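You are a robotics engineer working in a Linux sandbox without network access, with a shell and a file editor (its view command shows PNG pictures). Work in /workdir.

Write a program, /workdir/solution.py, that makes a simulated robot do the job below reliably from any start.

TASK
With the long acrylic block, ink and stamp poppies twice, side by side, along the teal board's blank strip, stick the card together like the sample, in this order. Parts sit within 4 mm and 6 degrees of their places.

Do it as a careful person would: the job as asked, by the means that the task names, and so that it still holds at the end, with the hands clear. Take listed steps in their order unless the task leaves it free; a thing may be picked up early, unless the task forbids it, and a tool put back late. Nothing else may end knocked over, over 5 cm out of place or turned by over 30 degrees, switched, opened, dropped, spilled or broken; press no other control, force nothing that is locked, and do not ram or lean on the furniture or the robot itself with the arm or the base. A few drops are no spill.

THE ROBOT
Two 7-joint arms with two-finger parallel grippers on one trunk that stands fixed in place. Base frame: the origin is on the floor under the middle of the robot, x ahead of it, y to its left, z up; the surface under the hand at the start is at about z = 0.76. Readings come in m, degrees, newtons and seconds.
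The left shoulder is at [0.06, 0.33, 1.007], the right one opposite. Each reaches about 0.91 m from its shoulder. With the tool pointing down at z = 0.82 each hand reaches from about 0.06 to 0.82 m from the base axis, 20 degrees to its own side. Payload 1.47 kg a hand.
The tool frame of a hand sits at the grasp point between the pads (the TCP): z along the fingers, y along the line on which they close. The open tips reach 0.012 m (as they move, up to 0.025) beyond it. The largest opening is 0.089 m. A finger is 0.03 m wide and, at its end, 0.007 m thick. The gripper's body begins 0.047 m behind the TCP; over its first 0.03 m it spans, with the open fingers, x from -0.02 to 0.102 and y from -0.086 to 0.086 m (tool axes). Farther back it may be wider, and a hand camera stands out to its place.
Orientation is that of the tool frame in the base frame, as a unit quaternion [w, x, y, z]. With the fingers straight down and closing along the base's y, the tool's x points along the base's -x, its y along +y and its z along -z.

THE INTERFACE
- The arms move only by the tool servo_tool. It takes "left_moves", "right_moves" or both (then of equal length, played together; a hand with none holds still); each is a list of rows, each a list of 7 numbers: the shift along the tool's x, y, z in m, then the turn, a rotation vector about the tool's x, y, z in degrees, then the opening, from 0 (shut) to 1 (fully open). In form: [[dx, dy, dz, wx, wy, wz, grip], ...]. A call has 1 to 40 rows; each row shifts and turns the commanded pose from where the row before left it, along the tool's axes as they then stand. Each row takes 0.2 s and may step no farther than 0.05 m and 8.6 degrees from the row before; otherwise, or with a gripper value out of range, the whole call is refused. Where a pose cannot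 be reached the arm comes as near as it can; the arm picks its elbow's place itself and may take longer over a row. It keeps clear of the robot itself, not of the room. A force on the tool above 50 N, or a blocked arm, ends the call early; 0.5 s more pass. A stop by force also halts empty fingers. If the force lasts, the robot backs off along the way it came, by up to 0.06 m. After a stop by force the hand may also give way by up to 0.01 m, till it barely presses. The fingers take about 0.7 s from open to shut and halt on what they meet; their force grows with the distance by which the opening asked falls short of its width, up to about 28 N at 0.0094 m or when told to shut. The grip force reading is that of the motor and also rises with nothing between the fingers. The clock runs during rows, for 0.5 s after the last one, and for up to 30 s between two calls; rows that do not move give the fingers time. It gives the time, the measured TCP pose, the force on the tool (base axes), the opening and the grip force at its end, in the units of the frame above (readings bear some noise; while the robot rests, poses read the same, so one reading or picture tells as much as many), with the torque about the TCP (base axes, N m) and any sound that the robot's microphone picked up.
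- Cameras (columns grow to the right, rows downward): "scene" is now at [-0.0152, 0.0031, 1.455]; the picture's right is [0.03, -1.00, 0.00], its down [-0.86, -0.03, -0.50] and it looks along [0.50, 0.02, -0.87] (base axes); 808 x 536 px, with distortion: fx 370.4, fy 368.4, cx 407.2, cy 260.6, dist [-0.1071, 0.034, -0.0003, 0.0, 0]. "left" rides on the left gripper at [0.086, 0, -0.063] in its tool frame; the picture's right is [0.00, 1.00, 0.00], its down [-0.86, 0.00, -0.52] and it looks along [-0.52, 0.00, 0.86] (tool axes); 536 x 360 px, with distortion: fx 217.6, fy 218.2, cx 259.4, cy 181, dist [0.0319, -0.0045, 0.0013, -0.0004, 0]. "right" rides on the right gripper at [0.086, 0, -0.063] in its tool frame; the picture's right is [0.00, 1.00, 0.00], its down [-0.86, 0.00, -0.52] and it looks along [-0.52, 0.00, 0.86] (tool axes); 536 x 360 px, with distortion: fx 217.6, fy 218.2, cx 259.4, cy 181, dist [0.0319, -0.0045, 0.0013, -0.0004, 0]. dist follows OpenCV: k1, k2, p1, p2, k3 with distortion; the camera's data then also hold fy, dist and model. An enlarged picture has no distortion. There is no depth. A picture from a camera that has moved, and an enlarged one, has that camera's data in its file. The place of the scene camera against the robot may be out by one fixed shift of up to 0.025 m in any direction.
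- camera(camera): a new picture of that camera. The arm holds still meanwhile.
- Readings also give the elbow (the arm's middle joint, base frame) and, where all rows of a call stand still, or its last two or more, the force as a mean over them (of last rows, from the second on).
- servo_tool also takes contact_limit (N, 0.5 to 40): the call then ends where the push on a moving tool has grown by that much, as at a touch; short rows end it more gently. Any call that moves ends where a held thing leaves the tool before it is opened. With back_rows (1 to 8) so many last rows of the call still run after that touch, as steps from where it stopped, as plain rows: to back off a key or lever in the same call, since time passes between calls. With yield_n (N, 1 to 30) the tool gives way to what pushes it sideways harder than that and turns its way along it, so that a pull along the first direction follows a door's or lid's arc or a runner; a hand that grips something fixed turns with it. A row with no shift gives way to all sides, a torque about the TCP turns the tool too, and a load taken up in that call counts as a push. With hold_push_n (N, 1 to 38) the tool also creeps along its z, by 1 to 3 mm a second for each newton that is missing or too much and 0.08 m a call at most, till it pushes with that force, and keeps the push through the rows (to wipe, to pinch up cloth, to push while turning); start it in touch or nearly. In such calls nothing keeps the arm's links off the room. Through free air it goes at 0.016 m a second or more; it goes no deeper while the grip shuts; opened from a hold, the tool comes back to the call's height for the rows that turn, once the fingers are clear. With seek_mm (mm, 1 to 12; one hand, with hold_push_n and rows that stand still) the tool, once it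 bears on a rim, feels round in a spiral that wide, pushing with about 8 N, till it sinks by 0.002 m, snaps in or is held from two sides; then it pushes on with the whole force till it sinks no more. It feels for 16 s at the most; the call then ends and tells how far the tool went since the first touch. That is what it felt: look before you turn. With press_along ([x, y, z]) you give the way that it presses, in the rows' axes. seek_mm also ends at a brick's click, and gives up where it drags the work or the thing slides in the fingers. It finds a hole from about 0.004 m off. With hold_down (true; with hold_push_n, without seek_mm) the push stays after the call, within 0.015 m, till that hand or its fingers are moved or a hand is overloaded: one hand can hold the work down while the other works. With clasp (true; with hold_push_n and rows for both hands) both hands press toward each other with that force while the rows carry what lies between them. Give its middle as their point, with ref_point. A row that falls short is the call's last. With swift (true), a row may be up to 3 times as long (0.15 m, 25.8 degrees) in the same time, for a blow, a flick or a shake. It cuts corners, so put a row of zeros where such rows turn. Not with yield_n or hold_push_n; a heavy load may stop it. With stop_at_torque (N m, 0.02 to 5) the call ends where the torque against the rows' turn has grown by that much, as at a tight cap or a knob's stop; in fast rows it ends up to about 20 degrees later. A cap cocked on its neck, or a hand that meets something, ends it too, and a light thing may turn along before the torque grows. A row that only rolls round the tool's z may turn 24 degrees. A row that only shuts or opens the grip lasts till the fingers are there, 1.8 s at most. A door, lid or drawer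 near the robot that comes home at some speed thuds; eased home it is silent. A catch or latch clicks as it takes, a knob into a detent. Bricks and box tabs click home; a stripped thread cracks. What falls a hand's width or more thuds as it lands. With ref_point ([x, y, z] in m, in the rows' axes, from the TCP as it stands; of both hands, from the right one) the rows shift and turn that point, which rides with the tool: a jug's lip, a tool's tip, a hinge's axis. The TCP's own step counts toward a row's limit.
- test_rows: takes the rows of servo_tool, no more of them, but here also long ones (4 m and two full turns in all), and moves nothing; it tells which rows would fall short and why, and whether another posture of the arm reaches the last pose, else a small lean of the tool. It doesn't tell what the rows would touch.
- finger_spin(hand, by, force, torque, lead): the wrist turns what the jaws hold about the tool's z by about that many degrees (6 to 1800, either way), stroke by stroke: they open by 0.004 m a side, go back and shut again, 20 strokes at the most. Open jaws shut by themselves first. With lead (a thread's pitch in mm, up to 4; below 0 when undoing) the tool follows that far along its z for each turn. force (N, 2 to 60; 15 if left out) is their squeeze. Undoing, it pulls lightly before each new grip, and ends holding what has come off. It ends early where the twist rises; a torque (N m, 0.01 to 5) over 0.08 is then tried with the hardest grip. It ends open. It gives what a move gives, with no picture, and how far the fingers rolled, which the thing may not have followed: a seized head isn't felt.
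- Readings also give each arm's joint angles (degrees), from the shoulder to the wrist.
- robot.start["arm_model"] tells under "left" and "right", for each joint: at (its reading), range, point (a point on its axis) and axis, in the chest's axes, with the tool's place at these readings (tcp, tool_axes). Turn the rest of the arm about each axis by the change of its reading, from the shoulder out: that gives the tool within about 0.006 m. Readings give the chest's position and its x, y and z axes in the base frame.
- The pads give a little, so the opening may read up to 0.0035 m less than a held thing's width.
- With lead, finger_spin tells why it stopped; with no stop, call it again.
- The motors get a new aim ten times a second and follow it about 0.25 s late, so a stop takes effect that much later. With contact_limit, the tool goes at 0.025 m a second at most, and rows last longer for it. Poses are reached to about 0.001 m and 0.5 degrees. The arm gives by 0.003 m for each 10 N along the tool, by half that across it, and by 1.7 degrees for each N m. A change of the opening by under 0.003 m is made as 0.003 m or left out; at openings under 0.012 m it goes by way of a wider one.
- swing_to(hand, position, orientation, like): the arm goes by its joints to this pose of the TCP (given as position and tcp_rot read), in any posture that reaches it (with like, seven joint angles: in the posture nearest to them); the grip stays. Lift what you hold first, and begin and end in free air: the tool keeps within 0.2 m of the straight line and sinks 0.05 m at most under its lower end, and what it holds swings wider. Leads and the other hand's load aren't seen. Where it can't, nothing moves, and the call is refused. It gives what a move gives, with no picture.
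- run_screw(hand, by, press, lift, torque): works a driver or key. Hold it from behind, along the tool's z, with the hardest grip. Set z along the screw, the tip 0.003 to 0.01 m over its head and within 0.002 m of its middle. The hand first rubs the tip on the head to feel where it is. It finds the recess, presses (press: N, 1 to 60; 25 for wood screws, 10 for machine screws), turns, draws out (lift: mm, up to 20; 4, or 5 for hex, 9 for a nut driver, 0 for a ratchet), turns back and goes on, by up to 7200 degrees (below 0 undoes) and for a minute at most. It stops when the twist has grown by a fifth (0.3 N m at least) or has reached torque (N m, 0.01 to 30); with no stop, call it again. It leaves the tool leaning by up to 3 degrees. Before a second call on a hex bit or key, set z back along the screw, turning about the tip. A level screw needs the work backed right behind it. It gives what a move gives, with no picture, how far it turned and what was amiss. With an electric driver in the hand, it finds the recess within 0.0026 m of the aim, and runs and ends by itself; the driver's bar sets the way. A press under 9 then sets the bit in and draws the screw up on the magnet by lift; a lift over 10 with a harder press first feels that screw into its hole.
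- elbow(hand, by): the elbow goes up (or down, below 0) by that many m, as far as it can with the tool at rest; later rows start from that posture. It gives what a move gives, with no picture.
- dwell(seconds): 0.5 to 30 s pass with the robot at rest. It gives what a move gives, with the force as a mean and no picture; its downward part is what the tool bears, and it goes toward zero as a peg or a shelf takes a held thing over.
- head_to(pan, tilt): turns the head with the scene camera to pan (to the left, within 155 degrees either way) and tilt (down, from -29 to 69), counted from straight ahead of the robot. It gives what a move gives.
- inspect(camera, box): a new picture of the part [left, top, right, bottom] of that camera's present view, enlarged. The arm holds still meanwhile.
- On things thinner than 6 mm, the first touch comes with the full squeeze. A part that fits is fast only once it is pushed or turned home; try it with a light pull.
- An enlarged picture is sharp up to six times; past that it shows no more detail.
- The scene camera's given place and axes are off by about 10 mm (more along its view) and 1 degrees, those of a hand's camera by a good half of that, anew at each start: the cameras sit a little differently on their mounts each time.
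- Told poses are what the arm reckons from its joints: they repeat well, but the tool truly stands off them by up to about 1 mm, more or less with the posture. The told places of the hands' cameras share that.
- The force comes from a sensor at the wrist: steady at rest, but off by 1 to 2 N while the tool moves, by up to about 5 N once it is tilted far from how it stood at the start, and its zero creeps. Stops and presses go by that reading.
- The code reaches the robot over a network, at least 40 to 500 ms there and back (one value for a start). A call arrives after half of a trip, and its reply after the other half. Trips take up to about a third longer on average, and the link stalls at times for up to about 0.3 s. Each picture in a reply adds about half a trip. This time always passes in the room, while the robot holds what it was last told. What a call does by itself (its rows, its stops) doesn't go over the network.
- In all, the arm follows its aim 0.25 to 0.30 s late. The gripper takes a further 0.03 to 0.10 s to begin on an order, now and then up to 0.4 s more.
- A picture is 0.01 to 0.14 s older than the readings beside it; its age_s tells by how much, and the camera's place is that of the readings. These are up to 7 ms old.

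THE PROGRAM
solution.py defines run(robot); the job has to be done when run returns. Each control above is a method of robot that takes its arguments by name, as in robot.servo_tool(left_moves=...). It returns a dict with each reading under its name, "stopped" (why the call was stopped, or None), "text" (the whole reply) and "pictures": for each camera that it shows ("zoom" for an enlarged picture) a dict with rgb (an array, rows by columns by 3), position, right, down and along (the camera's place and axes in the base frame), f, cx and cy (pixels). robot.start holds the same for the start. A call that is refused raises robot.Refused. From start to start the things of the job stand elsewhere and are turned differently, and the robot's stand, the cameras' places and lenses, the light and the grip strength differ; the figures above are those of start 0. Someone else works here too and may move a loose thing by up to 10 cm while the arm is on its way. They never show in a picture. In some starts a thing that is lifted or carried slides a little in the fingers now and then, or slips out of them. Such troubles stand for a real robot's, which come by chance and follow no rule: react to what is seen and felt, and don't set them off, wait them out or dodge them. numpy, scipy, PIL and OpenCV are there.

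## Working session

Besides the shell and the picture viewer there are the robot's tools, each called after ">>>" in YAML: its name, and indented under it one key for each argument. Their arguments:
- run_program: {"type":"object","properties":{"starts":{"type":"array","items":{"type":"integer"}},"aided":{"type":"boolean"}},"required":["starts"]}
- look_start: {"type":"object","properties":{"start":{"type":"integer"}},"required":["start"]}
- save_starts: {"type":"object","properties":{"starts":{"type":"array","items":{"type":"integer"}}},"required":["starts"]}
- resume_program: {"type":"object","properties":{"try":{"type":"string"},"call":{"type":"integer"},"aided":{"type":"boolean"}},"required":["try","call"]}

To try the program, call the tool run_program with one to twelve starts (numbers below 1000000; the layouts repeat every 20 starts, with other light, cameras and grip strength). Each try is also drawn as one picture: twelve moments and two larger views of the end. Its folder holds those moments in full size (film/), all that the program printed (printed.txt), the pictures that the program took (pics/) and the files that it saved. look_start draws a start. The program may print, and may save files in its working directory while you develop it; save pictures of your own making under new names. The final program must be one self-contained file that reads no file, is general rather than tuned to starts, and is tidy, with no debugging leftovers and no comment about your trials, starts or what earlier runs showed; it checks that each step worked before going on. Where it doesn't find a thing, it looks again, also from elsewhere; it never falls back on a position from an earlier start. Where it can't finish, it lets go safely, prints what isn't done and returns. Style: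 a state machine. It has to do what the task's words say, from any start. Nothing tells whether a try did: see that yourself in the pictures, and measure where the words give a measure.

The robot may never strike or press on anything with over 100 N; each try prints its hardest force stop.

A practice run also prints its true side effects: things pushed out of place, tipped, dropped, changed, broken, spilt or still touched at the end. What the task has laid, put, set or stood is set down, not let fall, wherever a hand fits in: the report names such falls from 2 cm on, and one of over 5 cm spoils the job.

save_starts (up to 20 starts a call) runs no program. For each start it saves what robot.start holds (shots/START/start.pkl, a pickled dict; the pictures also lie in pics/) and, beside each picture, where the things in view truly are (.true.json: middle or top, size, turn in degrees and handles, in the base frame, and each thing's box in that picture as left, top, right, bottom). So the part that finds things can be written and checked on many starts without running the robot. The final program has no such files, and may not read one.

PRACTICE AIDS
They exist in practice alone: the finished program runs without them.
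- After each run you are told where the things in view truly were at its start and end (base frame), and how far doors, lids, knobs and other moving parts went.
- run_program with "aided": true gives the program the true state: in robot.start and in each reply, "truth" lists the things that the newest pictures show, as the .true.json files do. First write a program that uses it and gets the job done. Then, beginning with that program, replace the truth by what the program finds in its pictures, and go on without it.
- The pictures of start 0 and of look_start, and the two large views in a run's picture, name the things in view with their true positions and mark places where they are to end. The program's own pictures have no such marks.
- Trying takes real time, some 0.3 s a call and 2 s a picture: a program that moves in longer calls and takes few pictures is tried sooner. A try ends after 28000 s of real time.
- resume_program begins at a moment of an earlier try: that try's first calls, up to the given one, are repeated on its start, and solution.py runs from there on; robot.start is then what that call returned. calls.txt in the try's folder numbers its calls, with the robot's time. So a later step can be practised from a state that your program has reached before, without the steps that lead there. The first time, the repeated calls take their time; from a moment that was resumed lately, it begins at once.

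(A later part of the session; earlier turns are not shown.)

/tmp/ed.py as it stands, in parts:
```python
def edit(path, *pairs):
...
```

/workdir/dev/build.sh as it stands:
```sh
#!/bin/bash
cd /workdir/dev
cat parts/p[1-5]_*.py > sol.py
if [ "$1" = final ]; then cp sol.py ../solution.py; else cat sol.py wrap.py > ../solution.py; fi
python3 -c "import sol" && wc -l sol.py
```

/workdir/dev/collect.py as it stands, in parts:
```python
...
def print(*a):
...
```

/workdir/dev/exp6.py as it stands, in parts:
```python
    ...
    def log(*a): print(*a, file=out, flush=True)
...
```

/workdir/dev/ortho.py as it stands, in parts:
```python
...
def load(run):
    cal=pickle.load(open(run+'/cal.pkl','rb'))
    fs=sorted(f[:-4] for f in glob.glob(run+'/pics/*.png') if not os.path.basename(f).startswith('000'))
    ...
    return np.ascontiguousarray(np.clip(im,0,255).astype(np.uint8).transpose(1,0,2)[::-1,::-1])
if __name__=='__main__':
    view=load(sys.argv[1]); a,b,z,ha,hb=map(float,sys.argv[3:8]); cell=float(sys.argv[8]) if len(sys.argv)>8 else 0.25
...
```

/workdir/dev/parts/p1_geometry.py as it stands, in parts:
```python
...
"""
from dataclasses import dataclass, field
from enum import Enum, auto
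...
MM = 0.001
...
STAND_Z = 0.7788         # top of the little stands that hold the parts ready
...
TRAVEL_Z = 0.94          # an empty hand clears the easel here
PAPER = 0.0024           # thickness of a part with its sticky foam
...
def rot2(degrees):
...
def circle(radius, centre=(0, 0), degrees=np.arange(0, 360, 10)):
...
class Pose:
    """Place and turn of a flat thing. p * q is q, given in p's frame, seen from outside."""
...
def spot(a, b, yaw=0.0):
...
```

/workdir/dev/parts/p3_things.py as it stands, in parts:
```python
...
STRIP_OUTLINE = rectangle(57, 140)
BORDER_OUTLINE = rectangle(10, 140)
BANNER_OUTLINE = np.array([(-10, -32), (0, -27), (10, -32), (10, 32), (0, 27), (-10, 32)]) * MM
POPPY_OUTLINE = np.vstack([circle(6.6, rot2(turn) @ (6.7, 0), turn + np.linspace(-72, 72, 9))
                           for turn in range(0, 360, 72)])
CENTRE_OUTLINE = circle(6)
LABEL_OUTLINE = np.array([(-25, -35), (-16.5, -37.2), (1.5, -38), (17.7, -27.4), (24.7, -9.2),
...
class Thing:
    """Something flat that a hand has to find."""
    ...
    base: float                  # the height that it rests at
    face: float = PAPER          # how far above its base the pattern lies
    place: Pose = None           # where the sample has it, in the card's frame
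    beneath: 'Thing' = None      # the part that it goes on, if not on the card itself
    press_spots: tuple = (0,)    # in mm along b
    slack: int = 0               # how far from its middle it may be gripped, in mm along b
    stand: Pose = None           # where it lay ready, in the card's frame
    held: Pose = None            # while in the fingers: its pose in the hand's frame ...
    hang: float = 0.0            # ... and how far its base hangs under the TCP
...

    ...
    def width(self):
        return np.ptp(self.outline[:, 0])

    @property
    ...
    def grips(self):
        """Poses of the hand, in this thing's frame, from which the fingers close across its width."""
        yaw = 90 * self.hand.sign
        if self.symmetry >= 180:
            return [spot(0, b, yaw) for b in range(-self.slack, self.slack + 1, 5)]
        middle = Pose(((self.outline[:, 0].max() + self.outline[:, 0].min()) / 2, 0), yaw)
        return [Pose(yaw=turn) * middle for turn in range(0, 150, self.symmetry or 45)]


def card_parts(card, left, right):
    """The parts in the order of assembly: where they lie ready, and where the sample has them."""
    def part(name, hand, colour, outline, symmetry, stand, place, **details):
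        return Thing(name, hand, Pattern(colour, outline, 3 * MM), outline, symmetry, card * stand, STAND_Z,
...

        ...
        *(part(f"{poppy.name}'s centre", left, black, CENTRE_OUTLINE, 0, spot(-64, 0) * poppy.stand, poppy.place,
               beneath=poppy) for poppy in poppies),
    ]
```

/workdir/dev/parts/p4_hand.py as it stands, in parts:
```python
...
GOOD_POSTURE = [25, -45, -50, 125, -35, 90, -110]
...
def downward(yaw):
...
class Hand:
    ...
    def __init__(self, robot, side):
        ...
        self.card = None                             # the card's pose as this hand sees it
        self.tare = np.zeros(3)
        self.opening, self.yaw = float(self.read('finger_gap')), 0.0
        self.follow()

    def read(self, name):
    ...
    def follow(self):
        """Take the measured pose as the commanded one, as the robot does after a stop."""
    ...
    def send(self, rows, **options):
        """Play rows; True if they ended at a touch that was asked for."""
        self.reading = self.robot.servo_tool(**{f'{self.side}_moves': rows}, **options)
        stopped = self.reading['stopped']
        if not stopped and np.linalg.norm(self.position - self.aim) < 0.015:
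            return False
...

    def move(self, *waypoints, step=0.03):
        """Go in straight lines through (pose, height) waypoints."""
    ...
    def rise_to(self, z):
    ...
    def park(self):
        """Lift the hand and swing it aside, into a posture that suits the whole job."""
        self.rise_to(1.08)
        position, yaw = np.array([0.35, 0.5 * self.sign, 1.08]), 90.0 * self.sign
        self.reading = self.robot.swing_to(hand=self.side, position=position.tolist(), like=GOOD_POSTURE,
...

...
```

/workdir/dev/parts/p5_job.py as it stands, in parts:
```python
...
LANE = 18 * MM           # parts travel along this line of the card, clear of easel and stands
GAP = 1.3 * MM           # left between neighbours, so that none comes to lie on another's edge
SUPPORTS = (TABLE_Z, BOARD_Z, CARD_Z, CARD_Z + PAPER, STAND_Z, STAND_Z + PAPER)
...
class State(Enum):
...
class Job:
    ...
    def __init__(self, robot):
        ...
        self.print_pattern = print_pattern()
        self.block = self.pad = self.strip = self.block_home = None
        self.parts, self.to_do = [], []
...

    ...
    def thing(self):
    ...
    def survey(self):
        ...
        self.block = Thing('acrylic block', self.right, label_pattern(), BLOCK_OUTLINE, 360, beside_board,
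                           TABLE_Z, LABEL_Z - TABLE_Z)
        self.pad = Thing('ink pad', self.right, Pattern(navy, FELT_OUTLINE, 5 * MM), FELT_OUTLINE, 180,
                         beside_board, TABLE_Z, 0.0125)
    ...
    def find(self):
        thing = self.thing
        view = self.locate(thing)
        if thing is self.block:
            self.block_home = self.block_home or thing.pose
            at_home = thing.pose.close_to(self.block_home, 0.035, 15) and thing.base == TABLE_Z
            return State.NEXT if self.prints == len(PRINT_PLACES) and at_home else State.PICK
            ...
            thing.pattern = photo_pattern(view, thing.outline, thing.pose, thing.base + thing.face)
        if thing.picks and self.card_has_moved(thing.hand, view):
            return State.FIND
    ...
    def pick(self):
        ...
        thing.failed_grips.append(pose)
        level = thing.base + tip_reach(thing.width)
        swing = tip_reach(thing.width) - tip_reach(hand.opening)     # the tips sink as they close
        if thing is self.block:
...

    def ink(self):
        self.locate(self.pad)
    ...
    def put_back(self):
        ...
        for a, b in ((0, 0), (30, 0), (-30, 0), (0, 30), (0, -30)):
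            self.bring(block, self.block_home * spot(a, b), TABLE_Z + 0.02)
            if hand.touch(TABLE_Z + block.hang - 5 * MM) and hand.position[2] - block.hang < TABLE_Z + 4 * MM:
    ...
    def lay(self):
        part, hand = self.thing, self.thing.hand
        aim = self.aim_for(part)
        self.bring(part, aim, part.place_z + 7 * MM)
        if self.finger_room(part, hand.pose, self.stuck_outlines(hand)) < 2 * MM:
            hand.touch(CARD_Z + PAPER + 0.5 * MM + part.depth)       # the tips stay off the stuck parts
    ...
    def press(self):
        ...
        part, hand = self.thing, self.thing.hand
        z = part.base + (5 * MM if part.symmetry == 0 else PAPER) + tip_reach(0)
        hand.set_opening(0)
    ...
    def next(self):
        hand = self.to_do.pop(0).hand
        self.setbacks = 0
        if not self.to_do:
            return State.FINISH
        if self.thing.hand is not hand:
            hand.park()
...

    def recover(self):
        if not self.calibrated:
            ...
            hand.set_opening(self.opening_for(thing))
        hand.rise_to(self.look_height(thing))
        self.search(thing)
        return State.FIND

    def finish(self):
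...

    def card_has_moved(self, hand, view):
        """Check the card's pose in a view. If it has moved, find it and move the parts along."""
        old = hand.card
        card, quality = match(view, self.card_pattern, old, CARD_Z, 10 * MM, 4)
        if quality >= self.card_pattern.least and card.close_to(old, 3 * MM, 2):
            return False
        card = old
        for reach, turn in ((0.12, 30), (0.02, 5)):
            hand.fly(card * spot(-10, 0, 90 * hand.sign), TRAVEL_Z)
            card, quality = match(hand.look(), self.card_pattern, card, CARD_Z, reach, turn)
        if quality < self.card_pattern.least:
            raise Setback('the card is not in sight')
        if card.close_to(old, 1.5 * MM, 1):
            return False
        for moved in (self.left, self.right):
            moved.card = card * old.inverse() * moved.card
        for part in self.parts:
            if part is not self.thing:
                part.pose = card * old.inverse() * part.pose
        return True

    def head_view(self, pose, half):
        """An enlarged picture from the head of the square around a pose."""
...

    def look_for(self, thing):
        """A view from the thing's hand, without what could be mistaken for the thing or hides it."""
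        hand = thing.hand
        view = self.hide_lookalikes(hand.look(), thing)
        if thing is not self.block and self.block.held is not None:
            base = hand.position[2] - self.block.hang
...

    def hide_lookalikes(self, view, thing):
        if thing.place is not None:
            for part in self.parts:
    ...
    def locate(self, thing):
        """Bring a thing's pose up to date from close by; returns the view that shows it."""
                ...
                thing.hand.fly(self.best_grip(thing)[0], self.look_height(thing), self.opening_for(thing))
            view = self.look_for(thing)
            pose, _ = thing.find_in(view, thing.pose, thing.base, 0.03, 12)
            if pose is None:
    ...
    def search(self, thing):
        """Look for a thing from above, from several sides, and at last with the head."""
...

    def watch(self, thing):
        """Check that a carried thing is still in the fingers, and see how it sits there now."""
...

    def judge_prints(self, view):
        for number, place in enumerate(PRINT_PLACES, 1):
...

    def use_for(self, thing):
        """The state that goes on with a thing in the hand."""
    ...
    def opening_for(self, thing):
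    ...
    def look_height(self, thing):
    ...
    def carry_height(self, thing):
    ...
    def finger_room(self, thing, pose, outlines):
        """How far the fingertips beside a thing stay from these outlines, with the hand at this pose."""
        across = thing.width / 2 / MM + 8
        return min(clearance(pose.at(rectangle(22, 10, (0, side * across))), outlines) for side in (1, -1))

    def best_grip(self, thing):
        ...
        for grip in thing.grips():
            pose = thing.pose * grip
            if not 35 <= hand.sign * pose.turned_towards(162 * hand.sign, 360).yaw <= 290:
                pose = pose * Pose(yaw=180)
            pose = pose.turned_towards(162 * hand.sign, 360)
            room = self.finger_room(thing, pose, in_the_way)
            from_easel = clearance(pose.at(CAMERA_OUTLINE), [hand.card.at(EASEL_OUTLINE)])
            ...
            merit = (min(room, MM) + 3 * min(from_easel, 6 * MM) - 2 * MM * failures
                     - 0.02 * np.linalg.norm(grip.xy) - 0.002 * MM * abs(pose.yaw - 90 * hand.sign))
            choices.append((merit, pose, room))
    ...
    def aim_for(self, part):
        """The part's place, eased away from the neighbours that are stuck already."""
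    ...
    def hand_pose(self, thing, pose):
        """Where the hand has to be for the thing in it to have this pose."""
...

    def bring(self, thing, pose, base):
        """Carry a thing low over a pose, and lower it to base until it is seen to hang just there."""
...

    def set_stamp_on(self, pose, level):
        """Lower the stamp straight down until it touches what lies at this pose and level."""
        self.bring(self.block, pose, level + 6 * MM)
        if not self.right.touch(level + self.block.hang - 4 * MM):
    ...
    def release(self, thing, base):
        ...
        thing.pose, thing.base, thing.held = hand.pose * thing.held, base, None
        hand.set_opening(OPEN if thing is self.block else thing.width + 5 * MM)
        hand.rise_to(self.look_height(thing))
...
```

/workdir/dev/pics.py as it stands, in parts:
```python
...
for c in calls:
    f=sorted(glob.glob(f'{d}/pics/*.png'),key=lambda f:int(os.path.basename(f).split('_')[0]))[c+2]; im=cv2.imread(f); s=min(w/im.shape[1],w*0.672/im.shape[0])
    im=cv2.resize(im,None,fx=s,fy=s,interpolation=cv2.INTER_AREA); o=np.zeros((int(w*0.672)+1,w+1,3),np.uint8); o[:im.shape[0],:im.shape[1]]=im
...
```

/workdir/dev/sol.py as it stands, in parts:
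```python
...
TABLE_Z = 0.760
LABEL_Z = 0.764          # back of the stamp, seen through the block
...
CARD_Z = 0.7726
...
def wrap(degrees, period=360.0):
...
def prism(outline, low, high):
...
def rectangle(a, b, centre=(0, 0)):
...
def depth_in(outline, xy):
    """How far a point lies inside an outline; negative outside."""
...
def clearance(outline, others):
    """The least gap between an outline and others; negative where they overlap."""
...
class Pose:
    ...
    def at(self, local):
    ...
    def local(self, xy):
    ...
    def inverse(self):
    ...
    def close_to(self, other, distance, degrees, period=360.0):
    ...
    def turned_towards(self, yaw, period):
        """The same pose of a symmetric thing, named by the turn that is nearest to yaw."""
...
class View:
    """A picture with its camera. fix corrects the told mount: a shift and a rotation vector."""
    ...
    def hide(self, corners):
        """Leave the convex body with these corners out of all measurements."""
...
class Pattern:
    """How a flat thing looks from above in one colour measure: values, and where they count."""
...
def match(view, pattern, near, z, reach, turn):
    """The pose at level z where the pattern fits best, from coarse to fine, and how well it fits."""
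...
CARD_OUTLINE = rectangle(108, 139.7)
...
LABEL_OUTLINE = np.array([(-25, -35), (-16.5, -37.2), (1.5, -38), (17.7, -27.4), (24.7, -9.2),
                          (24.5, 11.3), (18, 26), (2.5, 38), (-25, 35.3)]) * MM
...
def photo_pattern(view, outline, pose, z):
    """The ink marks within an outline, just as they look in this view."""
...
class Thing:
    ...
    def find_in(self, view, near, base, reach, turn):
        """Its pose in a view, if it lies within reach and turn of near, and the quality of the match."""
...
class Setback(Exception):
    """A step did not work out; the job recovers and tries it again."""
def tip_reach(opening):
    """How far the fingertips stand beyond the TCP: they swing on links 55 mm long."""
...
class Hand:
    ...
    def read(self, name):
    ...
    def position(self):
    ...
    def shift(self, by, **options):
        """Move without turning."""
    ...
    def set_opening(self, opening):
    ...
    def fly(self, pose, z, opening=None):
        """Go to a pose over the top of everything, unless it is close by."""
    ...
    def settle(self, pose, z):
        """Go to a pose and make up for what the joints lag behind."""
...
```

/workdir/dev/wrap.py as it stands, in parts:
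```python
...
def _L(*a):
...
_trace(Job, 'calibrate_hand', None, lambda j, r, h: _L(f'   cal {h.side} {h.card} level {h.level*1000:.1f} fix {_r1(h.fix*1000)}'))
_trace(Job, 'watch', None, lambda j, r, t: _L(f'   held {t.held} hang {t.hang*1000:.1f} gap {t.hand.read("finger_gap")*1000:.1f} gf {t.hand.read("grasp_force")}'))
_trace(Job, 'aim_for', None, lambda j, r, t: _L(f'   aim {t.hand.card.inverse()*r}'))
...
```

```bash
cd /workdir; for f in runs/02[19]_start*/log.txt; do echo "== $f $(grep 'cal right' $f | cut -c30-)"; awk '/^STAMP/{s=1} /^CHECK/{s=0} s' $f | grep -E "see strip|held|touch|true long" | awk '/see strip/{st=$3} /held/{h=$2" "$4} /true long/{t=$5 $6 $7 $8} /touch/{print "  strip",st,"held",h,"true",t,"hand",$4,$5,$6}'; grep -A6 "^FIND strip" $f | grep -E "see strip|inked" | head -3 | cut -c1-70; done
```

```text
== runs/021_start0/log.txt  level -0.4 fix [9.9, -2.6, -3.9, -7.9, -3.6, -4.5]
  strip (285.8,-111.9,-0.2) held (-1.5,-0.8,90.7) 26.0 true (287,-79,793,-91, hand [287.3, -79.9, 809.5]
  strip (285.8,-112.1,-0.2) held (-1.6,-0.5,90.7) 30.5 true (286,-146,793,-91, hand [285.8, -147.1, 812.5]
   see strip (285.8,-112.4,0.1) q 0.94 near (285.8,-112.1,-0.2) base 7
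   match inked (286.1,-79.8,-1.4) rel (0.3,-0.9,-1.5) q 0.82
   match inked (284.9,-146.4,-1.1) rel (-0.9,-0.5,-1.2) q 0.82
== runs/021_start1/log.txt  level -0.8 fix [-2.8, 7.1, 8.2, 1.3, -6.7, 1.2]
  strip (286.6,-162.4,-0.1) held (-0.4,1.4,90.2) 25.6 true (285,-129,793,-90, hand [285.2, -129.3, 807.0]
  strip (286.6,-162.6,-0.3) held (-0.4,1.4,90.2) 25.6 true (285,-195,793,-91, hand [285.7, -196.0, 806.8]
   see strip (287.2,-163.0,-0.3) q 0.93 near (286.6,-162.6,-0.3) base 
   match inked (285.3,-130.4,-0.9) rel (-2.1,-0.9,-0.6) q 0.81
   match inked (285.2,-197.1,-1.4) rel (-1.8,-0.6,-1.0) q 0.81
== runs/021_start10/log.txt 4) level -0.9 fix [-3.1, 1.7, 1.1, 3.6, 1.5, 17.2]
  strip (335.0,-211.0,-1.0) held (1.0,0.9,270.1) 25.8 true (337,-178,793,-91, hand [337.0, -178.8, 807.1]
  strip (335.2,-211.1,-0.7) held (1.3,0.9,270.1) 25.8 true (336,-246,793,-91, hand [336.0, -246.3, 806.7]
   see strip (336.4,-210.8,-0.4) q 0.92 near (335.2,-211.1,-0.7) base 
   match inked (336.6,-177.9,-1.5) rel (-0.0,-0.6,-1.2) q 0.81
   match inked (335.3,-245.2,-1.8) rel (-0.9,-0.9,-1.5) q 0.81
== runs/029_start0/log.txt ) level -0.1 fix [9.5, -1.4, -4.1, -4.0, -3.2, 0.5]
  strip (285.7,-112.4,0.0) held (-0.9,-1.7,90.2) 26.4 true (288,-78,793,-90, hand [287.6, -79.5, 807.3]
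  strip (285.7,-112.1,-0.2) held (-1.2,-1.7,90.2) 26.4 true (287,-145,794,-90, hand [287.4, -146.9, 807.9]
   see strip (285.5,-112.5,-0.2) q 0.95 near (285.7,-112.1,-0.2) base 
   match inked (286.2,-79.0,-0.6) rel (0.6,0.0,-0.4) q 0.82
   match inked (285.3,-146.0,-0.8) rel (0.0,0.0,-0.6) q 0.82
== runs/029_start12/log.txt ) level -0.8 fix [3.2, 4.6, -1.7, -5.4, -1.1, -1.2]
  strip (286.4,-111.3,-0.6) held (0.2,0.2,270.2) 25.6 true (286,-76,793,-91, hand [286.3, -78.2, 807.0]
  strip (286.7,-111.3,-0.6) held (0.2,0.2,270.2) 25.6 true (287,-142,793,-91, hand [286.8, -144.5, 806.8]
   see strip (287.8,-112.2,0.1) q 0.92 near (286.7,-111.3,-0.6) base 7
   match inked (287.5,-76.3,-1.0) rel (-0.3,2.4,-1.0) q 0.81
   match inked (288.1,-142.1,-1.0) rel (0.3,3.6,-1.0) q 0.81
== runs/029_start13/log.txt ) level -1.1 fix [1.2, -2.3, 12.9, -5.1, -1.8, -1.5]
  strip (335.3,-212.7,-0.5) held (0.3,-0.2,270.2) 27.5 true (336,-179,793,-91, hand [335.7, -179.2, 807.6]
  strip (335.6,-212.7,-0.5) held (-0.0,-0.2,270.2) 27.5 true (335,-246,793,-91, hand [334.9, -246.8, 808.1]
   see strip (336.5,-213.6,0.1) q 0.92 near (335.6,-212.7,-0.5) base 7
   match inked (335.6,-181.0,-0.9) rel (-0.9,-0.9,-1.0) q 0.82
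   match inked (335.1,-247.7,-0.9) rel (-1.5,-0.6,-1.0) q 0.80
== runs/029_start2/log.txt ) level -0.9 fix [0.1, -4.1, -6.1, -2.7, 3.0, 3.6]
  strip (287.1,-212.6,-0.2) held (0.8,-0.6,270.6) 25.9 true (286,-178,793,-91, hand [286.0, -179.2, 807.1]
  strip (286.8,-212.8,0.2) held (0.5,-1.2,270.0) 25.9 true (285,-245,794,-90, hand [285.7, -246.7, 813.4]
   see strip (288.3,-212.8,-0.1) q 0.91 near (286.8,-212.8,0.2) base 7
   match inked (287.5,-178.7,-1.1) rel (-0.9,0.6,-1.0) q 0.81
   match inked (288.0,-246.3,-0.5) rel (-0.3,0.0,-0.4) q 0.80
== runs/029_start3/log.txt ) level -1.0 fix [2.4, 0.0, 9.0, 4.4, 2.5, -1.0]
  strip (437.1,-13.4,0.1) held (0.6,-0.3,270.7) 27.5 true (436,20,793,-91, hand [436.2, 19.2, 807.5]
  strip (437.3,-13.4,0.1) held (0.0,-0.6,270.7) 29.0 true (436,-45,794,-90, hand [436.6, -45.9, 810.0]
   see strip (436.7,-14.3,0.3) q 0.91 near (437.3,-13.4,0.1) base 778.
   match inked (436.2,18.3,-0.7) rel (-0.3,-0.9,-1.0) q 0.81
   match inked (436.6,-46.9,-0.3) rel (-0.3,0.9,-0.6) q 0.78
```

```bash
cd /workdir; grep -n "see acrylic" runs/029_start12/log.txt | head -22 | cut -c1-130; grep -n -B3 "^PICK acrylic" runs/029_start12/log.txt | cut -c1-100; python3 dev/pics.py runs/029_start12 17,18,26,27 800 2
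```

```text
19:   see acrylic block (522.6,-248.6,133.8) q 0.66 near (443.8,-311.3,0.6) base 760.0 card (229.5,-308.1,133.2)
54:   see acrylic block (533.8,-256.4,134.2) q 0.77 near (525.0,-247.9,133.2) base 760.0 card (238.3,-316.7,134.2)
57:   see acrylic block (533.4,-256.8,134.2) q 0.77 near (533.8,-256.4,134.2) base 760.0 card (237.9,-317.1,134.2)
58:   see acrylic block (533.8,-256.8,133.6) q 0.77 near (533.8,-256.4,134.2) base 760.0 card (238.3,-317.1,133.7)
59:   see acrylic block (536.2,-254.1,134.6) q 0.54 near (533.8,-256.4,134.2) base 771.0 card (240.7,-314.4,134.6)
60:   see acrylic block (538.4,-252.5,134.2) q 0.56 near (533.8,-256.4,134.2) base 771.0 card (242.8,-312.7,134.2)
61:   see acrylic block (536.7,-253.4,134.1) q 0.49 near (533.8,-256.4,134.2) base 772.6 card (241.2,-313.6,134.2)
62:   see acrylic block (539.2,-251.6,134.7) q 0.51 near (533.8,-256.4,134.2) base 772.6 card (243.7,-311.9,134.7)
63:   see acrylic block None q 0.43 near (533.8,-256.4,134.2) base 775.0
64:   see acrylic block None q 0.45 near (533.8,-256.4,134.2) base 775.0
65:   see acrylic block None q 0.35 near (533.8,-256.4,134.2) base 778.8
66:   see acrylic block None q 0.37 near (533.8,-256.4,134.2) base 778.8
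67:   see acrylic block None q 0.31 near (533.8,-256.4,134.2) base 781.2
68:   see acrylic block None q 0.33 near (533.8,-256.4,134.2) base 781.2
70:   see acrylic block (534.1,-256.2,134.1) q 0.76 near (533.8,-256.8,133.6) base 760.0 card (238.5,-316.5,134.1)
77:   see acrylic block (532.9,-256.4,134.1) q 0.52 near (532.9,-256.8,134.1) base 799.6 card (237.3,-316.6,134.1)
78:   see acrylic block (532.0,-257.2,134.1) q 0.52 near (532.9,-256.8,134.1) base 798.1 card (236.5,-317.5,134.1)
86:   see acrylic block None q 0.39 near (333.0,-268.5,-7.6) base 798.7
87:   see acrylic block None q 0.38 near (333.0,-268.5,-7.6) base 797.2
88:   see acrylic block None q 0.35 near (333.0,-268.5,-7.6) base 795.7
89:   see acrylic block None q 0.31 near (333.0,-268.5,-7.6) base 794.2
90:   see acrylic block None q 0.25 near (333.0,-268.5,-7.6) base 792.7
68-   see acrylic block None q 0.33 near (533.8,-256.4,134.2) base 781.2
69-   pic 21 call 62
70-   see acrylic block (534.1,-256.2,134.1) q 0.76 near (533.8,-256.8,133.6) base 760.0 card (238.5
71:PICK acrylic block call 62 t 105.9 cpu 6
```

View /tmp/a.png

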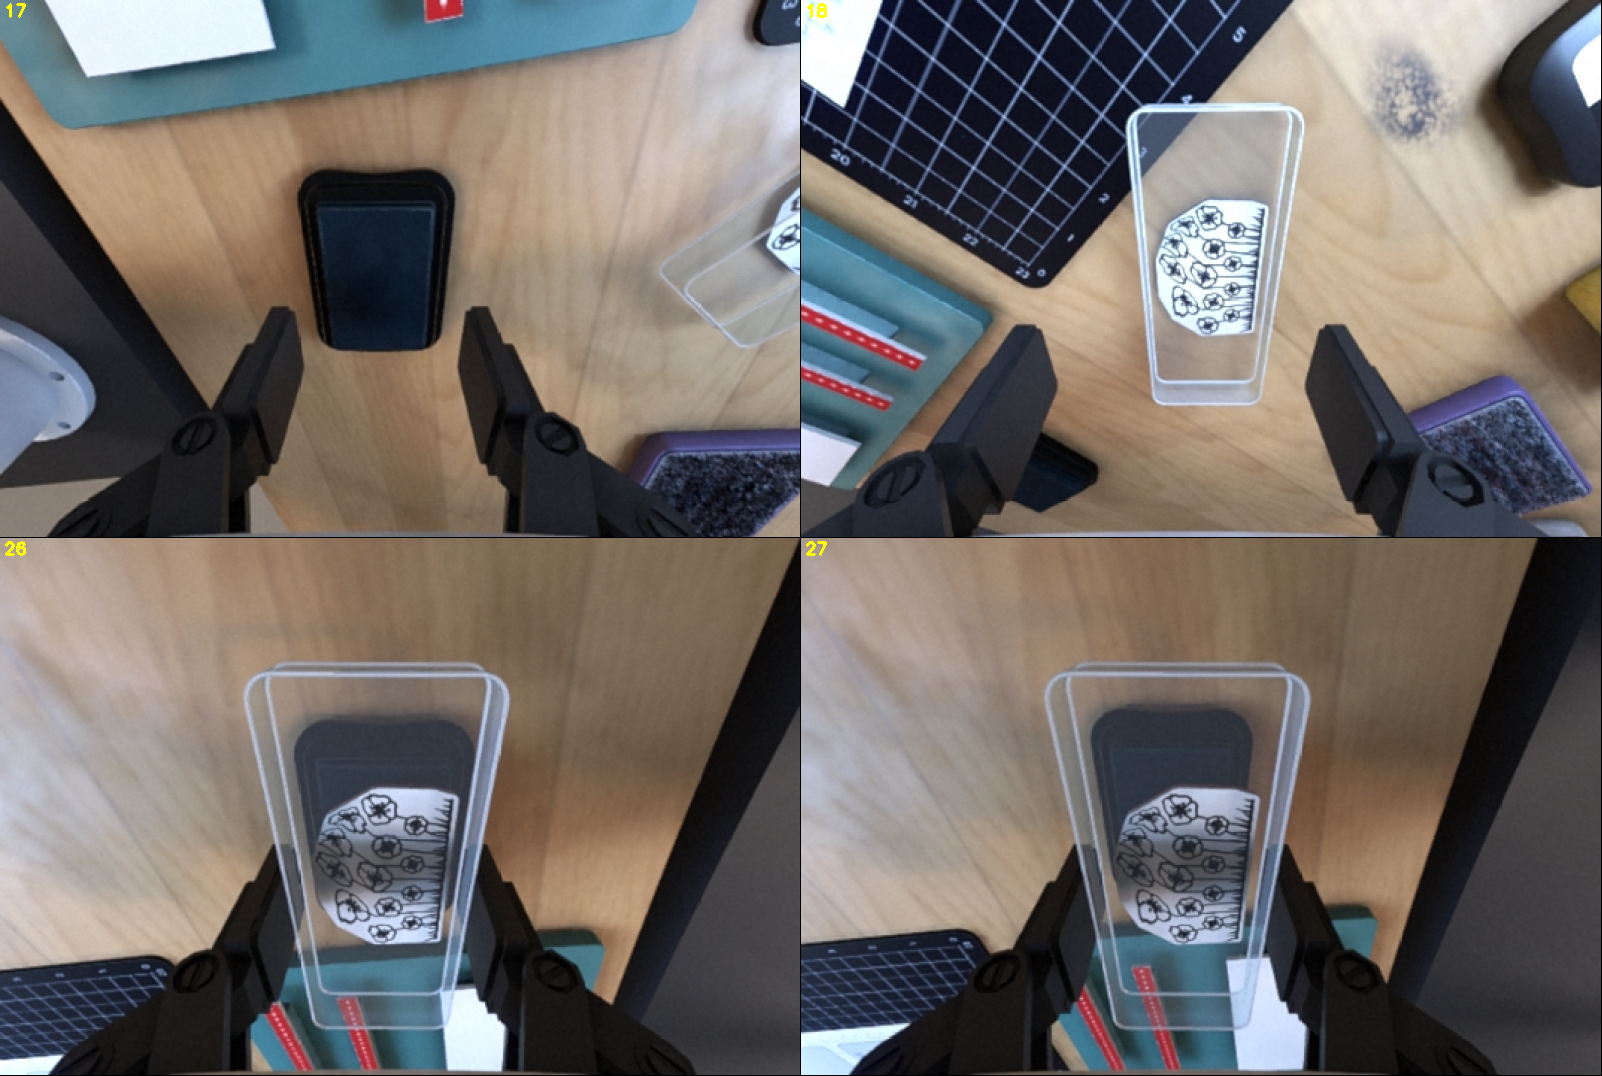

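```bash
cd /workdir/dev/parts; cp -r ../parts ../parts_v29; PYTHONPATH=.. python3 - <<'EOF'
from ed import edit
edit('p3_things.py',
("""POPPY_OUTLINE = np.vstack([circle(6.6, rot2(turn) @ (6.7, 0), turn + np.linspace(-72, 72, 9))
                           for turn in range(0, 360, 72)])
""","""POPPY_OUTLINE = circle(12.6, degrees=np.arange(0, 360, 36))
PETALS_OUTLINE = np.vstack([circle(6.6, rot2(turn) @ (6.7, 0), turn + np.linspace(-72, 72, 9))
                            for turn in range(0, 360, 72)])
"""),
("""    face: float = PAPER          # how far above its base the pattern lies
""","""    face: float = PAPER          # how far above its base the pattern lies
    thickness: float = PAPER
"""),
("""    slack: int = 0               # how far from its middle it may be gripped, in mm along b
""","""    slack: int = 0               # how far from its middle it may be gripped, in mm along b
    flats: tuple = (0,)          # the directions across which it can be gripped
"""),
("        return np.ptp(self.outline[:, 0])\n","        return np.ptp(self.outline, axis=0).min()\n"),
(("        yaw = 90 * self.hand.sign\n","self.symmetry or 45)]\n"),
"""        return [spot(0, b, flat + side) for b in range(-self.slack, self.slack + 1, 5)
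                for flat in self.flats for side in (90, -90)]
"""),
(("    def part(name, hand, colour","               beneath=poppy) for poppy in poppies),\n"),
"""    def part(name, hand, colour, outline, symmetry, stand, place, looks=None, **details):
        pattern = Pattern(colour, outline if looks is None else looks, 3 * MM)
        return Thing(name, hand, pattern, outline, symmetry, card * stand, STAND_Z, place=place, stand=stand, **details)

    border = dict(press_spots=(35, -35), slack=60)
    flower = dict(looks=PETALS_OUTLINE, flats=(18, 54, 90, 126, 162))
    poppies = [part('orange poppy', left, orange, POPPY_OUTLINE, 72, spot(48, 126), spot(-40, -52), **flower),
               part('red poppy', left, red, POPPY_OUTLINE, 72, spot(48, 198), spot(-40, -21), **flower)]
    return [
        part('strip', right, white, STRIP_OUTLINE, 180, spot(-8, -172), spot(13.5, 0),
             press_spots=(35, -35), slack=40),
        part('lower border', right, red, BORDER_OUTLINE, 180, spot(70, -172), spot(-20.5, 0), **border),
        part('upper border', right, red, BORDER_OUTLINE, 180, spot(112, -172), spot(47.5, 0), **border),
        *poppies,
        part('banner', left, green, BANNER_OUTLINE, 180, spot(108, 160), spot(-40, 32), slack=25),
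        *(part(f"{poppy.name}'s centre", left, black, CENTRE_OUTLINE, 0, spot(-64, 0) * poppy.stand, poppy.place,
               beneath=poppy, thickness=5 * MM, flats=range(0, 180, 15)) for poppy in poppies),
"""))
edit('p4_hand.py',
("""        self.tare = np.zeros(3)
        self.opening,""","""        self.tare, self.parked = np.zeros(3), False
        self.opening,"""),
("""        self.reading = self.robot.servo_tool(**{f'{self.side}_moves': rows}, **options)
""","""        self.reading = self.robot.servo_tool(**{f'{self.side}_moves': rows}, **options)
        self.parked = False
"""),
(("        self.rise_to(1.08)\n","        self.follow()\n"),
"""        if self.parked:
            return
        with suppress(Setback):
            self.rise_to(TRAVEL_Z)
        with suppress(Setback):
            self.move((Pose((0.35, 0.25 * self.sign), self.yaw), 1.08), step=0.04)
        position, self.yaw = [0.35, 0.5 * self.sign, 1.08], 90.0 * self.sign
        self.reading = self.robot.swing_to(hand=self.side, position=position, like=GOOD_POSTURE,
                                           orientation=np.roll(downward(self.yaw).as_quat(), 1).tolist())
        self.parked = True
        self.follow()
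"""))
edit('p1_geometry.py',("from dataclasses import","from contextlib import suppress\nfrom dataclasses import"))
EOF
cat ../ed.py; sed -n '/def park/,/def look/p' p4_hand.py
```

```text
def edit(path, *pairs):
    s = open(path).read()
    for old, new in pairs:
        if isinstance(old, tuple):
            a = s.index(old[0]); b = s.index(old[1], a + 1); s = s[:a] + new + s[b:]
        else:
            assert s.count(old) == 1, (s.count(old), old)
            s = s.replace(old, new)
    open(path, 'w').write(s)
    def park(self):
        """Lift the hand and swing it aside, into a posture that suits the whole job."""
        if self.parked:
            return
        with suppress(Setback):
            self.rise_to(TRAVEL_Z)
        with suppress(Setback):
            self.move((Pose((0.35, 0.25 * self.sign), self.yaw), 1.08), step=0.04)
        position, self.yaw = [0.35, 0.5 * self.sign, 1.08], 90.0 * self.sign
        self.reading = self.robot.swing_to(hand=self.side, position=position, like=GOOD_POSTURE,
                                           orientation=np.roll(downward(self.yaw).as_quat(), 1).tolist())
        self.parked = True
        self.follow()
        self.follow()

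    def look(self):
```

```bash
cd /workdir/dev/parts; PYTHONPATH=.. python3 - <<'EOF'
from ed import edit
edit('p4_hand.py',
("""        position, self.yaw = [0.35, 0.5 * self.sign, 1.08], 90.0 * self.sign
        self.reading = self.robot.swing_to(hand=self.side, position=position, like=GOOD_POSTURE,
                                           orientation=np.roll(downward(self.yaw).as_quat(), 1).tolist())
        self.parked = True
        self.follow()
        self.follow()
""","""        position, yaw = [0.35, 0.5 * self.sign, 1.08], 90.0 * self.sign
        self.reading = self.robot.swing_to(hand=self.side, position=position, like=GOOD_POSTURE,
                                           orientation=np.roll(downward(yaw).as_quat(), 1).tolist())
        self.yaw, self.parked = yaw, True
        self.follow()
"""))
edit('p3_things.py',("for side in (90, -90)]\nself.symmetry or 45)]\n","for side in (90, -90)]\n"),
("for poppy in poppies),\n               beneath=poppy) for poppy in poppies),\n","for poppy in poppies),\n"))
EOF
tail -32 p3_things.py; cd ..; cat parts/p[1-5]_*.py > sol.py; cat ortho.py | head -20
cat > /tmp/lab.py <<'EOF'
import sys,re,glob,os,json,pickle,time,cv2,numpy as np
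sys.path.insert(0,'/workdir/dev'); from sol import *
def load(d,i,side='right'):
    f=sorted(glob.glob(f'{d}/pics/*.png'),key=lambda f:int(os.path.basename(f).split('_')[0]))[i+2]
    j=json.load(open(f[:-4]+'.json')); j['rgb']=cv2.imread(f)[...,::-1]
    fix,level,_=pickle.load(open(d+'/cal.pkl','rb'))[side]; j['position']=np.subtract(j['position'],(0,0,level)); return View(j,fix)
if __name__=='__main__':
  for d in sys.argv[1:]:
    L=open(d+'/log.txt').read().split('\n'); photo=None; print(d); n=0
    for k,l in enumerate(L):
        m=re.match(r'\s+pic (\d+)',l)
        if m: pic=int(m[1]); first=True
        m=re.match(r'\s+see acrylic block (\S+) q (\S+) near \((.*)\) base (\S+)',l)
        if m and L[k+1].startswith('PICK') and photo is None:
            p=[float(x) for x in m[1][1:-1].split(',')]; photo=photo_pattern(load(d,pic),LABEL_OUTLINE,spot(*p),LABEL_Z); continue
        if m and photo and first and float(m[4])>770:
            first=False; n+=1
            if n%2: continue
            near=spot(*[float(x) for x in m[3].split(',')]); v=load(d,pic); t=time.time()
            r=[match(v,photo,near,float(m[4])*MM+0.004-s*MM,0.012,5) for s in (-3,-1.5,0,1.5,3,4.5,6)]
            b=int(np.argmax([x[1] for x in r])); rel=near.inverse()*r[b][0]
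            print(' ',pic,'old q',m[2],' '.join('%.3f'%x[1] for x in r),'best',b-2,np.round(rel.xy*1000,1),'%.1f'%rel.yaw,'%.2fs'%((time.time()-t)/7))
EOF
cd /workdir; python3 /tmp/lab.py runs/029_start12 runs/029_start2
```

```text
        if quality < self.pattern.least:
            return None, quality
        return pose.turned_towards(near.yaw, self.symmetry or 360), quality

    def grips(self):
        """Poses of the hand, in this thing's frame, from which the fingers close across its width."""
        return [spot(0, b, flat + side) for b in range(-self.slack, self.slack + 1, 5)
                for flat in self.flats for side in (90, -90)]


def card_parts(card, left, right):
    """The parts in the order of assembly: where they lie ready, and where the sample has them."""
    def part(name, hand, colour, outline, symmetry, stand, place, looks=None, **details):
        pattern = Pattern(colour, outline if looks is None else looks, 3 * MM)
        return Thing(name, hand, pattern, outline, symmetry, card * stand, STAND_Z, place=place, stand=stand, **details)

    border = dict(press_spots=(35, -35), slack=60)
    flower = dict(looks=PETALS_OUTLINE, flats=(18, 54, 90, 126, 162))
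    poppies = [part('orange poppy', left, orange, POPPY_OUTLINE, 72, spot(48, 126), spot(-40, -52), **flower),
               part('red poppy', left, red, POPPY_OUTLINE, 72, spot(48, 198), spot(-40, -21), **flower)]
    return [
        part('strip', right, white, STRIP_OUTLINE, 180, spot(-8, -172), spot(13.5, 0),
             press_spots=(35, -35), slack=40),
        part('lower border', right, red, BORDER_OUTLINE, 180, spot(70, -172), spot(-20.5, 0), **border),
        part('upper border', right, red, BORDER_OUTLINE, 180, spot(112, -172), spot(47.5, 0), **border),
        *poppies,
        part('banner', left, green, BANNER_OUTLINE, 180, spot(108, 160), spot(-40, 32), slack=25),
        *(part(f"{poppy.name}'s centre", left, black, CENTRE_OUTLINE, 0, spot(-64, 0) * poppy.stand, poppy.place,
               beneath=poppy, thickness=5 * MM, flats=range(0, 180, 15)) for poppy in poppies),
    ]


"""python3 dev/ortho.py run picidx[,..] a b z_mm half_a half_b [cell]  (card frame) -> /tmp/a.png"""
import sys; sys.path.insert(0,'/workdir/dev')
from sol import *
import json, pickle, glob, os
from PIL import Image
def load(run):
    cal=pickle.load(open(run+'/cal.pkl','rb'))
    fs=sorted(f[:-4] for f in glob.glob(run+'/pics/*.png') if not os.path.basename(f).startswith('000'))
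    def view(i):
        p=fs[i-1]; side=p.split('_')[-1]
        d=json.load(open(p+'.json')); d['rgb']=np.array(Image.open(p+'.png').convert('RGB'))
        if side in cal:
            fix,level,card=cal[side]; d['position']=np.subtract(d['position'],(0,0,level)); return View(d,fix),Pose(*card)
        return View(d),Pose(*cal['right'][2])
    return view
def ortho(v,pose,z,ha,hb,cell):
    im=np.stack([v.plan(lambda rgb:rgb[...,c],pose,z,np.array([int(ha/cell),int(hb/cell)]),cell*MM)[0] for c in range(3)],-1)
    return np.ascontiguousarray(np.clip(im,0,255).astype(np.uint8).transpose(1,0,2)[::-1,::-1])
if __name__=='__main__':
    view=load(sys.argv[1]); a,b,z,ha,hb=map(float,sys.argv[3:8]); cell=float(sys.argv[8]) if len(sys.argv)>8 else 0.25
runs/029_start12
  24 old q 0.39 0.815 0.900 0.938 0.927 0.873 0.791 0.697 best 0 [0.6 1.3] 0.0 0.17s
  26 old q 0.43 0.819 0.900 0.940 0.925 0.868 0.787 0.694 best 0 [0.6 1.5] 0.0 0.17s
  28 old q 0.43 0.831 0.915 0.947 0.927 0.865 0.779 0.683 best 0 [0.4 1.7] 0.0 0.18s
  31 old q 0.34 0.826 0.908 0.942 0.926 0.867 0.785 0.691 best 0 [0.  1.5] 0.0 0.18s
  36 old q 0.43 0.840 0.917 0.945 0.922 0.858 0.769 0.672 best 0 [0.2 1.8] 0.4 0.18s
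  38 old q 0.43 0.844 0.920 0.947 0.918 0.851 0.764 0.667 best 0 [-0.2  2.1] 0.4 0.18s
  41 old q 0.30 0.868 0.931 0.942 0.906 0.834 0.745 0.648 best 0 [0.6 2.4] 0.4 0.18s
  45 old q 0.53 0.879 0.942 0.950 0.907 0.832 0.743 0.648 best 0 [-0.   0.3] 0.0 0.17s
runs/029_start2
  24 old q 0.56 0.575 0.627 0.678 0.728 0.776 0.818 0.854 best 4 [ 0.2 -3. ] 0.4 0.17s
  28 old q 0.52 0.828 0.883 0.892 0.854 0.784 0.698 0.608 best 0 [1.1 1.9] 0.0 0.18s
  30 old q 0.51 0.787 0.860 0.891 0.876 0.826 0.750 0.662 best 0 [ 0.3 -0.2] 0.2 0.17s
  33 old q 0.36 0.833 0.884 0.893 0.856 0.787 0.702 0.612 best 0 [0. 0.] -0.4 0.17s
  38 old q 0.52 0.808 0.870 0.891 0.865 0.800 0.719 0.630 best 0 [-0.  -0.2] -0.4 0.17s
  40 old q 0.51 0.816 0.877 0.888 0.856 0.789 0.705 0.615 best 0 [ 0.6 -0.4] -0.6 0.17s
  43 old q 0.30 0.496 0.581 0.676 0.767 0.841 0.890 0.894 best 4 [ 0. -0.] -0.4 0.18s
  47 old q 0.56 0.498 0.576 0.662 0.751 0.828 0.878 0.893 best 4 [-0.4 -0.9] -0.4 0.18s
```

```bash
cd /workdir/dev/parts; PYTHONPATH=.. python3 - <<'EOF'
from ed import edit
edit('p5_job.py',
("""GAP = 1.3 * MM """, """GRIP_DEPTH = 8.4 * MM    # the fingertips reach this far under a part's top, so that it may slide a little
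GAP = 1.3 * MM """),
("self.block = self.pad = self.strip = self.block_home = None","self.block = self.pad = self.strip = self.block_home = self.label_photo = None"),
("""                           TABLE_Z, LABEL_Z - TABLE_Z)
""","""                           TABLE_Z, LABEL_Z - TABLE_Z, 0.02)
"""),
("""        view = self.locate(thing)
        if thing is self.block:
            self.block_home = self.block_home or thing.pose
""","""        self.other_hand().park()
        view = self.locate(thing)
        if thing is self.block:
            if self.block_home is None:
                self.block_home, self.label_photo = thing.pose, photo_pattern(view, LABEL_OUTLINE, thing.pose, LABEL_Z)
"""),
("if thing.picks and self.card_has_moved(thing.hand, view):","if self.card_has_moved(thing.hand, view):"),
(("        level = thing.base + tip_reach(thing.width)\n","    def ink(self):"),
"""        top = thing.base + thing.thickness + tip_reach(thing.width)      # the hand's height with the tips at its top
        swing = tip_reach(thing.width) - tip_reach(hand.opening)         # the tips sink as they close
        depth, least = (16 * MM, 12 * MM) if thing is self.block else (GRIP_DEPTH, MM)
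        hand.fly(pose, top + 0.02, self.opening_for(thing))
        hand.settle(pose, top + 5 * MM)
        if hand.touch(top - depth):
            if hand.position[2] + swing > top - least:
                raise Setback(f'the fingers landed on something at the {thing.name}')
            hand.shift((0, 0, swing))
        hand.set_opening(0 if thing is self.block else thing.width - 4 * MM)
        if not hand.holding:
            raise Setback(f'the fingers missed the {thing.name}')
        thing.failed_grips.clear()
        thing.held, thing.hang = hand.pose.inverse() * thing.pose, hand.position[2] - thing.base
        if self.block_step is State.STAMP:
            self.block_step = State.INK
        self.measure_grip(thing)
        hand.rise_to(self.carry_height(thing))
        return self.use_for(thing)

"""),
("""            self.bring(block, self.block_home * spot(a, b), TABLE_Z + 0.02)""","""            self.bring_block(self.block_home * spot(a, b), TABLE_Z + 0.02)"""),
("""        aim = self.aim_for(part)
        self.bring(part, aim, part.place_z + 7 * MM)
""","""        hover = part.place_z + 7 * MM + part.depth
        self.carry(part, self.aim_for(part))
        hand.move((self.hand_pose(part, self.aim_for(part)), hover))
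        if self.card_has_moved(hand, self.look_for(part)):
            return State.LAY
        hand.settle(self.hand_pose(part, self.aim_for(part)), hover)
        self.check_held(part)
"""),
("""        z = part.base + (5 * MM if part.symmetry == 0 else PAPER) + tip_reach(0)""","""        z = part.base + part.thickness + tip_reach(0)"""),
(("        hand = self.to_do.pop(0).hand\n","    def recover(self):"),
"""        self.to_do.pop(0)
        self.setbacks = 0
        return State.FIND if self.to_do else State.FINISH

"""),
("""        hand.rise_to(self.look_height(thing))
        self.search(thing)
""","""        hand.rise_to(self.look_height(thing))
        self.other_hand().park()
        self.search(thing)
"""),
(("    def card_has_moved(self","    def head_view"),
'''    def card_has_moved(self, hand, view):
        """Over the card, bring its pose up to date from a view; True if it had to be sought from above."""
        old = hand.card
        if depth_in(CARD_OUTLINE, old.local(hand.pose.xy)) < 0:
            return False
        card, quality = match(view, self.card_pattern, old, CARD_Z, 10 * MM, 4)
        moved = quality < self.card_pattern.least or not card.close_to(old, 4 * MM, 2)
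        if moved:
            card = old
            for reach, turn in ((0.12, 30), (0.02, 5)):
                hand.fly(card * spot(-10, 0, 90 * hand.sign), TRAVEL_Z)
                card, quality = match(hand.look(), self.card_pattern, card, CARD_Z, reach, turn)
            if quality < self.card_pattern.least:
                raise Setback('the card is not in sight')
        for either in (self.left, self.right):
            either.card = card * old.inverse() * either.card
        for part in self.parts:
            if part is not self.thing:
                part.pose = card * old.inverse() * part.pose
        return moved and not card.close_to(old, 1.5 * MM, 1)

'''),
(("    def watch(self, thing):","    def judge_prints"),
'''    def measure_grip(self, thing):
        """See how a thing sits in the fingers that have just closed on it."""
        if thing is self.block:
            return self.watch_block()
        hand = thing.hand
        pose, _ = thing.find_in(self.look_for(thing), hand.pose * thing.held, thing.base, 8 * MM, 12)
        if pose is not None:
            thing.held = hand.pose.inverse() * pose

    def watch_block(self):
        """See how the block sits now; its label's size in the picture tells how far it has slid."""
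        hand, block = self.right, self.block
        self.check_held(block)
        view, near = hand.look(), hand.pose * block.held

        def fit(hang):
            return *match(view, self.label_photo, near, hand.position[2] - hang + block.face, 0.014, 6), hang

        best = fit(block.hang)
        for step in (MM, -MM):
            while (other := fit(best[2] + step))[1] > best[1] + 0.002:
                best = other
        if best[1] >= self.label_photo.least:
            block.held, block.hang = hand.pose.inverse() * best[0], best[2]

    def check_held(self, thing):
        if not thing.hand.holding:
            raise Setback(f'the {thing.name} slipped out')

'''),
("""    def use_for(self, thing):""","""    def other_hand(self):
        return self.left if self.thing.hand is self.right else self.right

    def use_for(self, thing):"""),
("""        across = thing.width / 2 / MM + 8
        return min(clearance(pose.at(rectangle(22, 10, (0, side * across))), outlines) for side in (1, -1))""",
"""        across = thing.width / 2 / MM + 7
        return min(clearance(pose.at(rectangle(30, 12, (0, side * across))), outlines) for side in (1, -1))"""),
("""            pose = thing.pose * grip
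            if not 35 <= hand.sign * pose.turned_towards(162 * hand.sign, 360).yaw <= 290:
                pose = pose * Pose(yaw=180)
            pose = pose.turned_towards(162 * hand.sign, 360)
""","""            pose = (thing.pose * grip).turned_towards(162 * hand.sign, 360)
            if not 35 <= hand.sign * pose.yaw <= 290:
                continue
"""),
("- 0.02 * np.linalg.norm(grip.xy)","- 0.05 * np.linalg.norm(grip.xy)"),
(("    def bring(self, thing","    def set_stamp_on"),
'''    def carry(self, thing, pose):
        """Carry a thing low over a pose."""
        hand, z = thing.hand, self.carry_height(thing)
        hand.rise_to(z)
        goal = self.hand_pose(thing, pose)
        here, there = hand.card.inverse() * hand.pose, hand.card.inverse() * goal
        if thing is not self.block and abs(here.xy[1] - there.xy[1]) > 0.03:
            hand.move(*((hand.card * Pose((LANE, end.xy[1]), end.yaw), z) for end in (here, there)))
        hand.move((goal, z))

    def bring_block(self, pose, base):
        """Carry the block over a pose, and lower it to base until it is seen to hang just there."""
        hand, block = self.right, self.block
        self.carry(block, pose)
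        self.watch_block()
        for _ in range(3):
            hang = block.hang
            hand.settle(self.hand_pose(block, pose), base + block.depth)
            self.watch_block()
            if abs(block.hang - hang) < 1.5 * MM and (hand.pose * block.held).close_to(pose, 1 * MM, 1.5):
                break

'''),
("self.bring(self.block, pose, level + 6 * MM)","self.bring_block(pose, level + 6 * MM)"),
("thing.width + 5 * MM)","thing.width + 3 * MM)"),
)
edit('../wrap.py',("_trace(Job, 'watch', None, lambda j, r, t: _L(f'   held {t.held} hang {t.hang*1000:.1f} gap {t.hand.read(\"finger_gap\")*1000:.1f} gf {t.hand.read(\"grasp_force\")}'))",
"""_held = lambda j, r, t=None: (t := t or j.block) and _L(f'   held {t.held} hang {t.hang*1000:.1f} gap {t.hand.read("finger_gap")*1000:.1f} gf {t.hand.read("grasp_force")}')
_trace(Job, 'measure_grip', None, _held); _trace(Job, 'watch_block', None, _held)"""))
EOF
cd ..; ./build.sh; grep -n "self.watch(\|self.bring(" parts/*
```

```text
1234 sol.py
```

```bash
cd /workdir/dev/parts; PYTHONPATH=.. python3 - <<'EOF'
from ed import edit
edit('p5_job.py',
(("    def look_for(self, thing):","    def hide_lookalikes"),
'''    def look_past_load(self, hand):
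        """A view from a hand, without the thing that it carries."""
        view, load, z = hand.look(), self.thing, hand.position[2]
        if load.held is not None:
            view.hide(prism((hand.pose * load.held).at(1.05 * load.outline), z - load.depth,
                            z - load.hang + load.thickness))
        return view

'''),
("""            view = self.look_for(thing)
            pose, _""","""            view = self.look_for(thing)
            pose, _"""),
("    def hide_lookalikes(self, view, thing):\n",'''    def look_for(self, thing):
        return self.hide_lookalikes(self.look_past_load(thing.hand), thing)

    def hide_lookalikes(self, view, thing):
'''),
("thing.find_in(self.look_for(thing), hand.pose * thing.held, thing.base, 8 * MM, 12)","thing.find_in(self.hide_lookalikes(hand.look(), thing), hand.pose * thing.held, thing.base, 8 * MM, 12)"),
("""        if self.card_has_moved(hand, self.look_for(part)):
            return State.LAY
""","""        if self.card_has_moved(hand, self.look_past_load(hand)):
            return State.LAY
        hand.fly(self.hand_pose(part, self.aim_for(part)), hover)
"""),
("card, quality = match(hand.look(), self.card_pattern, card, CARD_Z, reach, turn)","card, quality = match(self.look_past_load(hand), self.card_pattern, card, CARD_Z, reach, turn)"),
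)
EOF
cd ..; ./build.sh
```

```text
1237 sol.py
```

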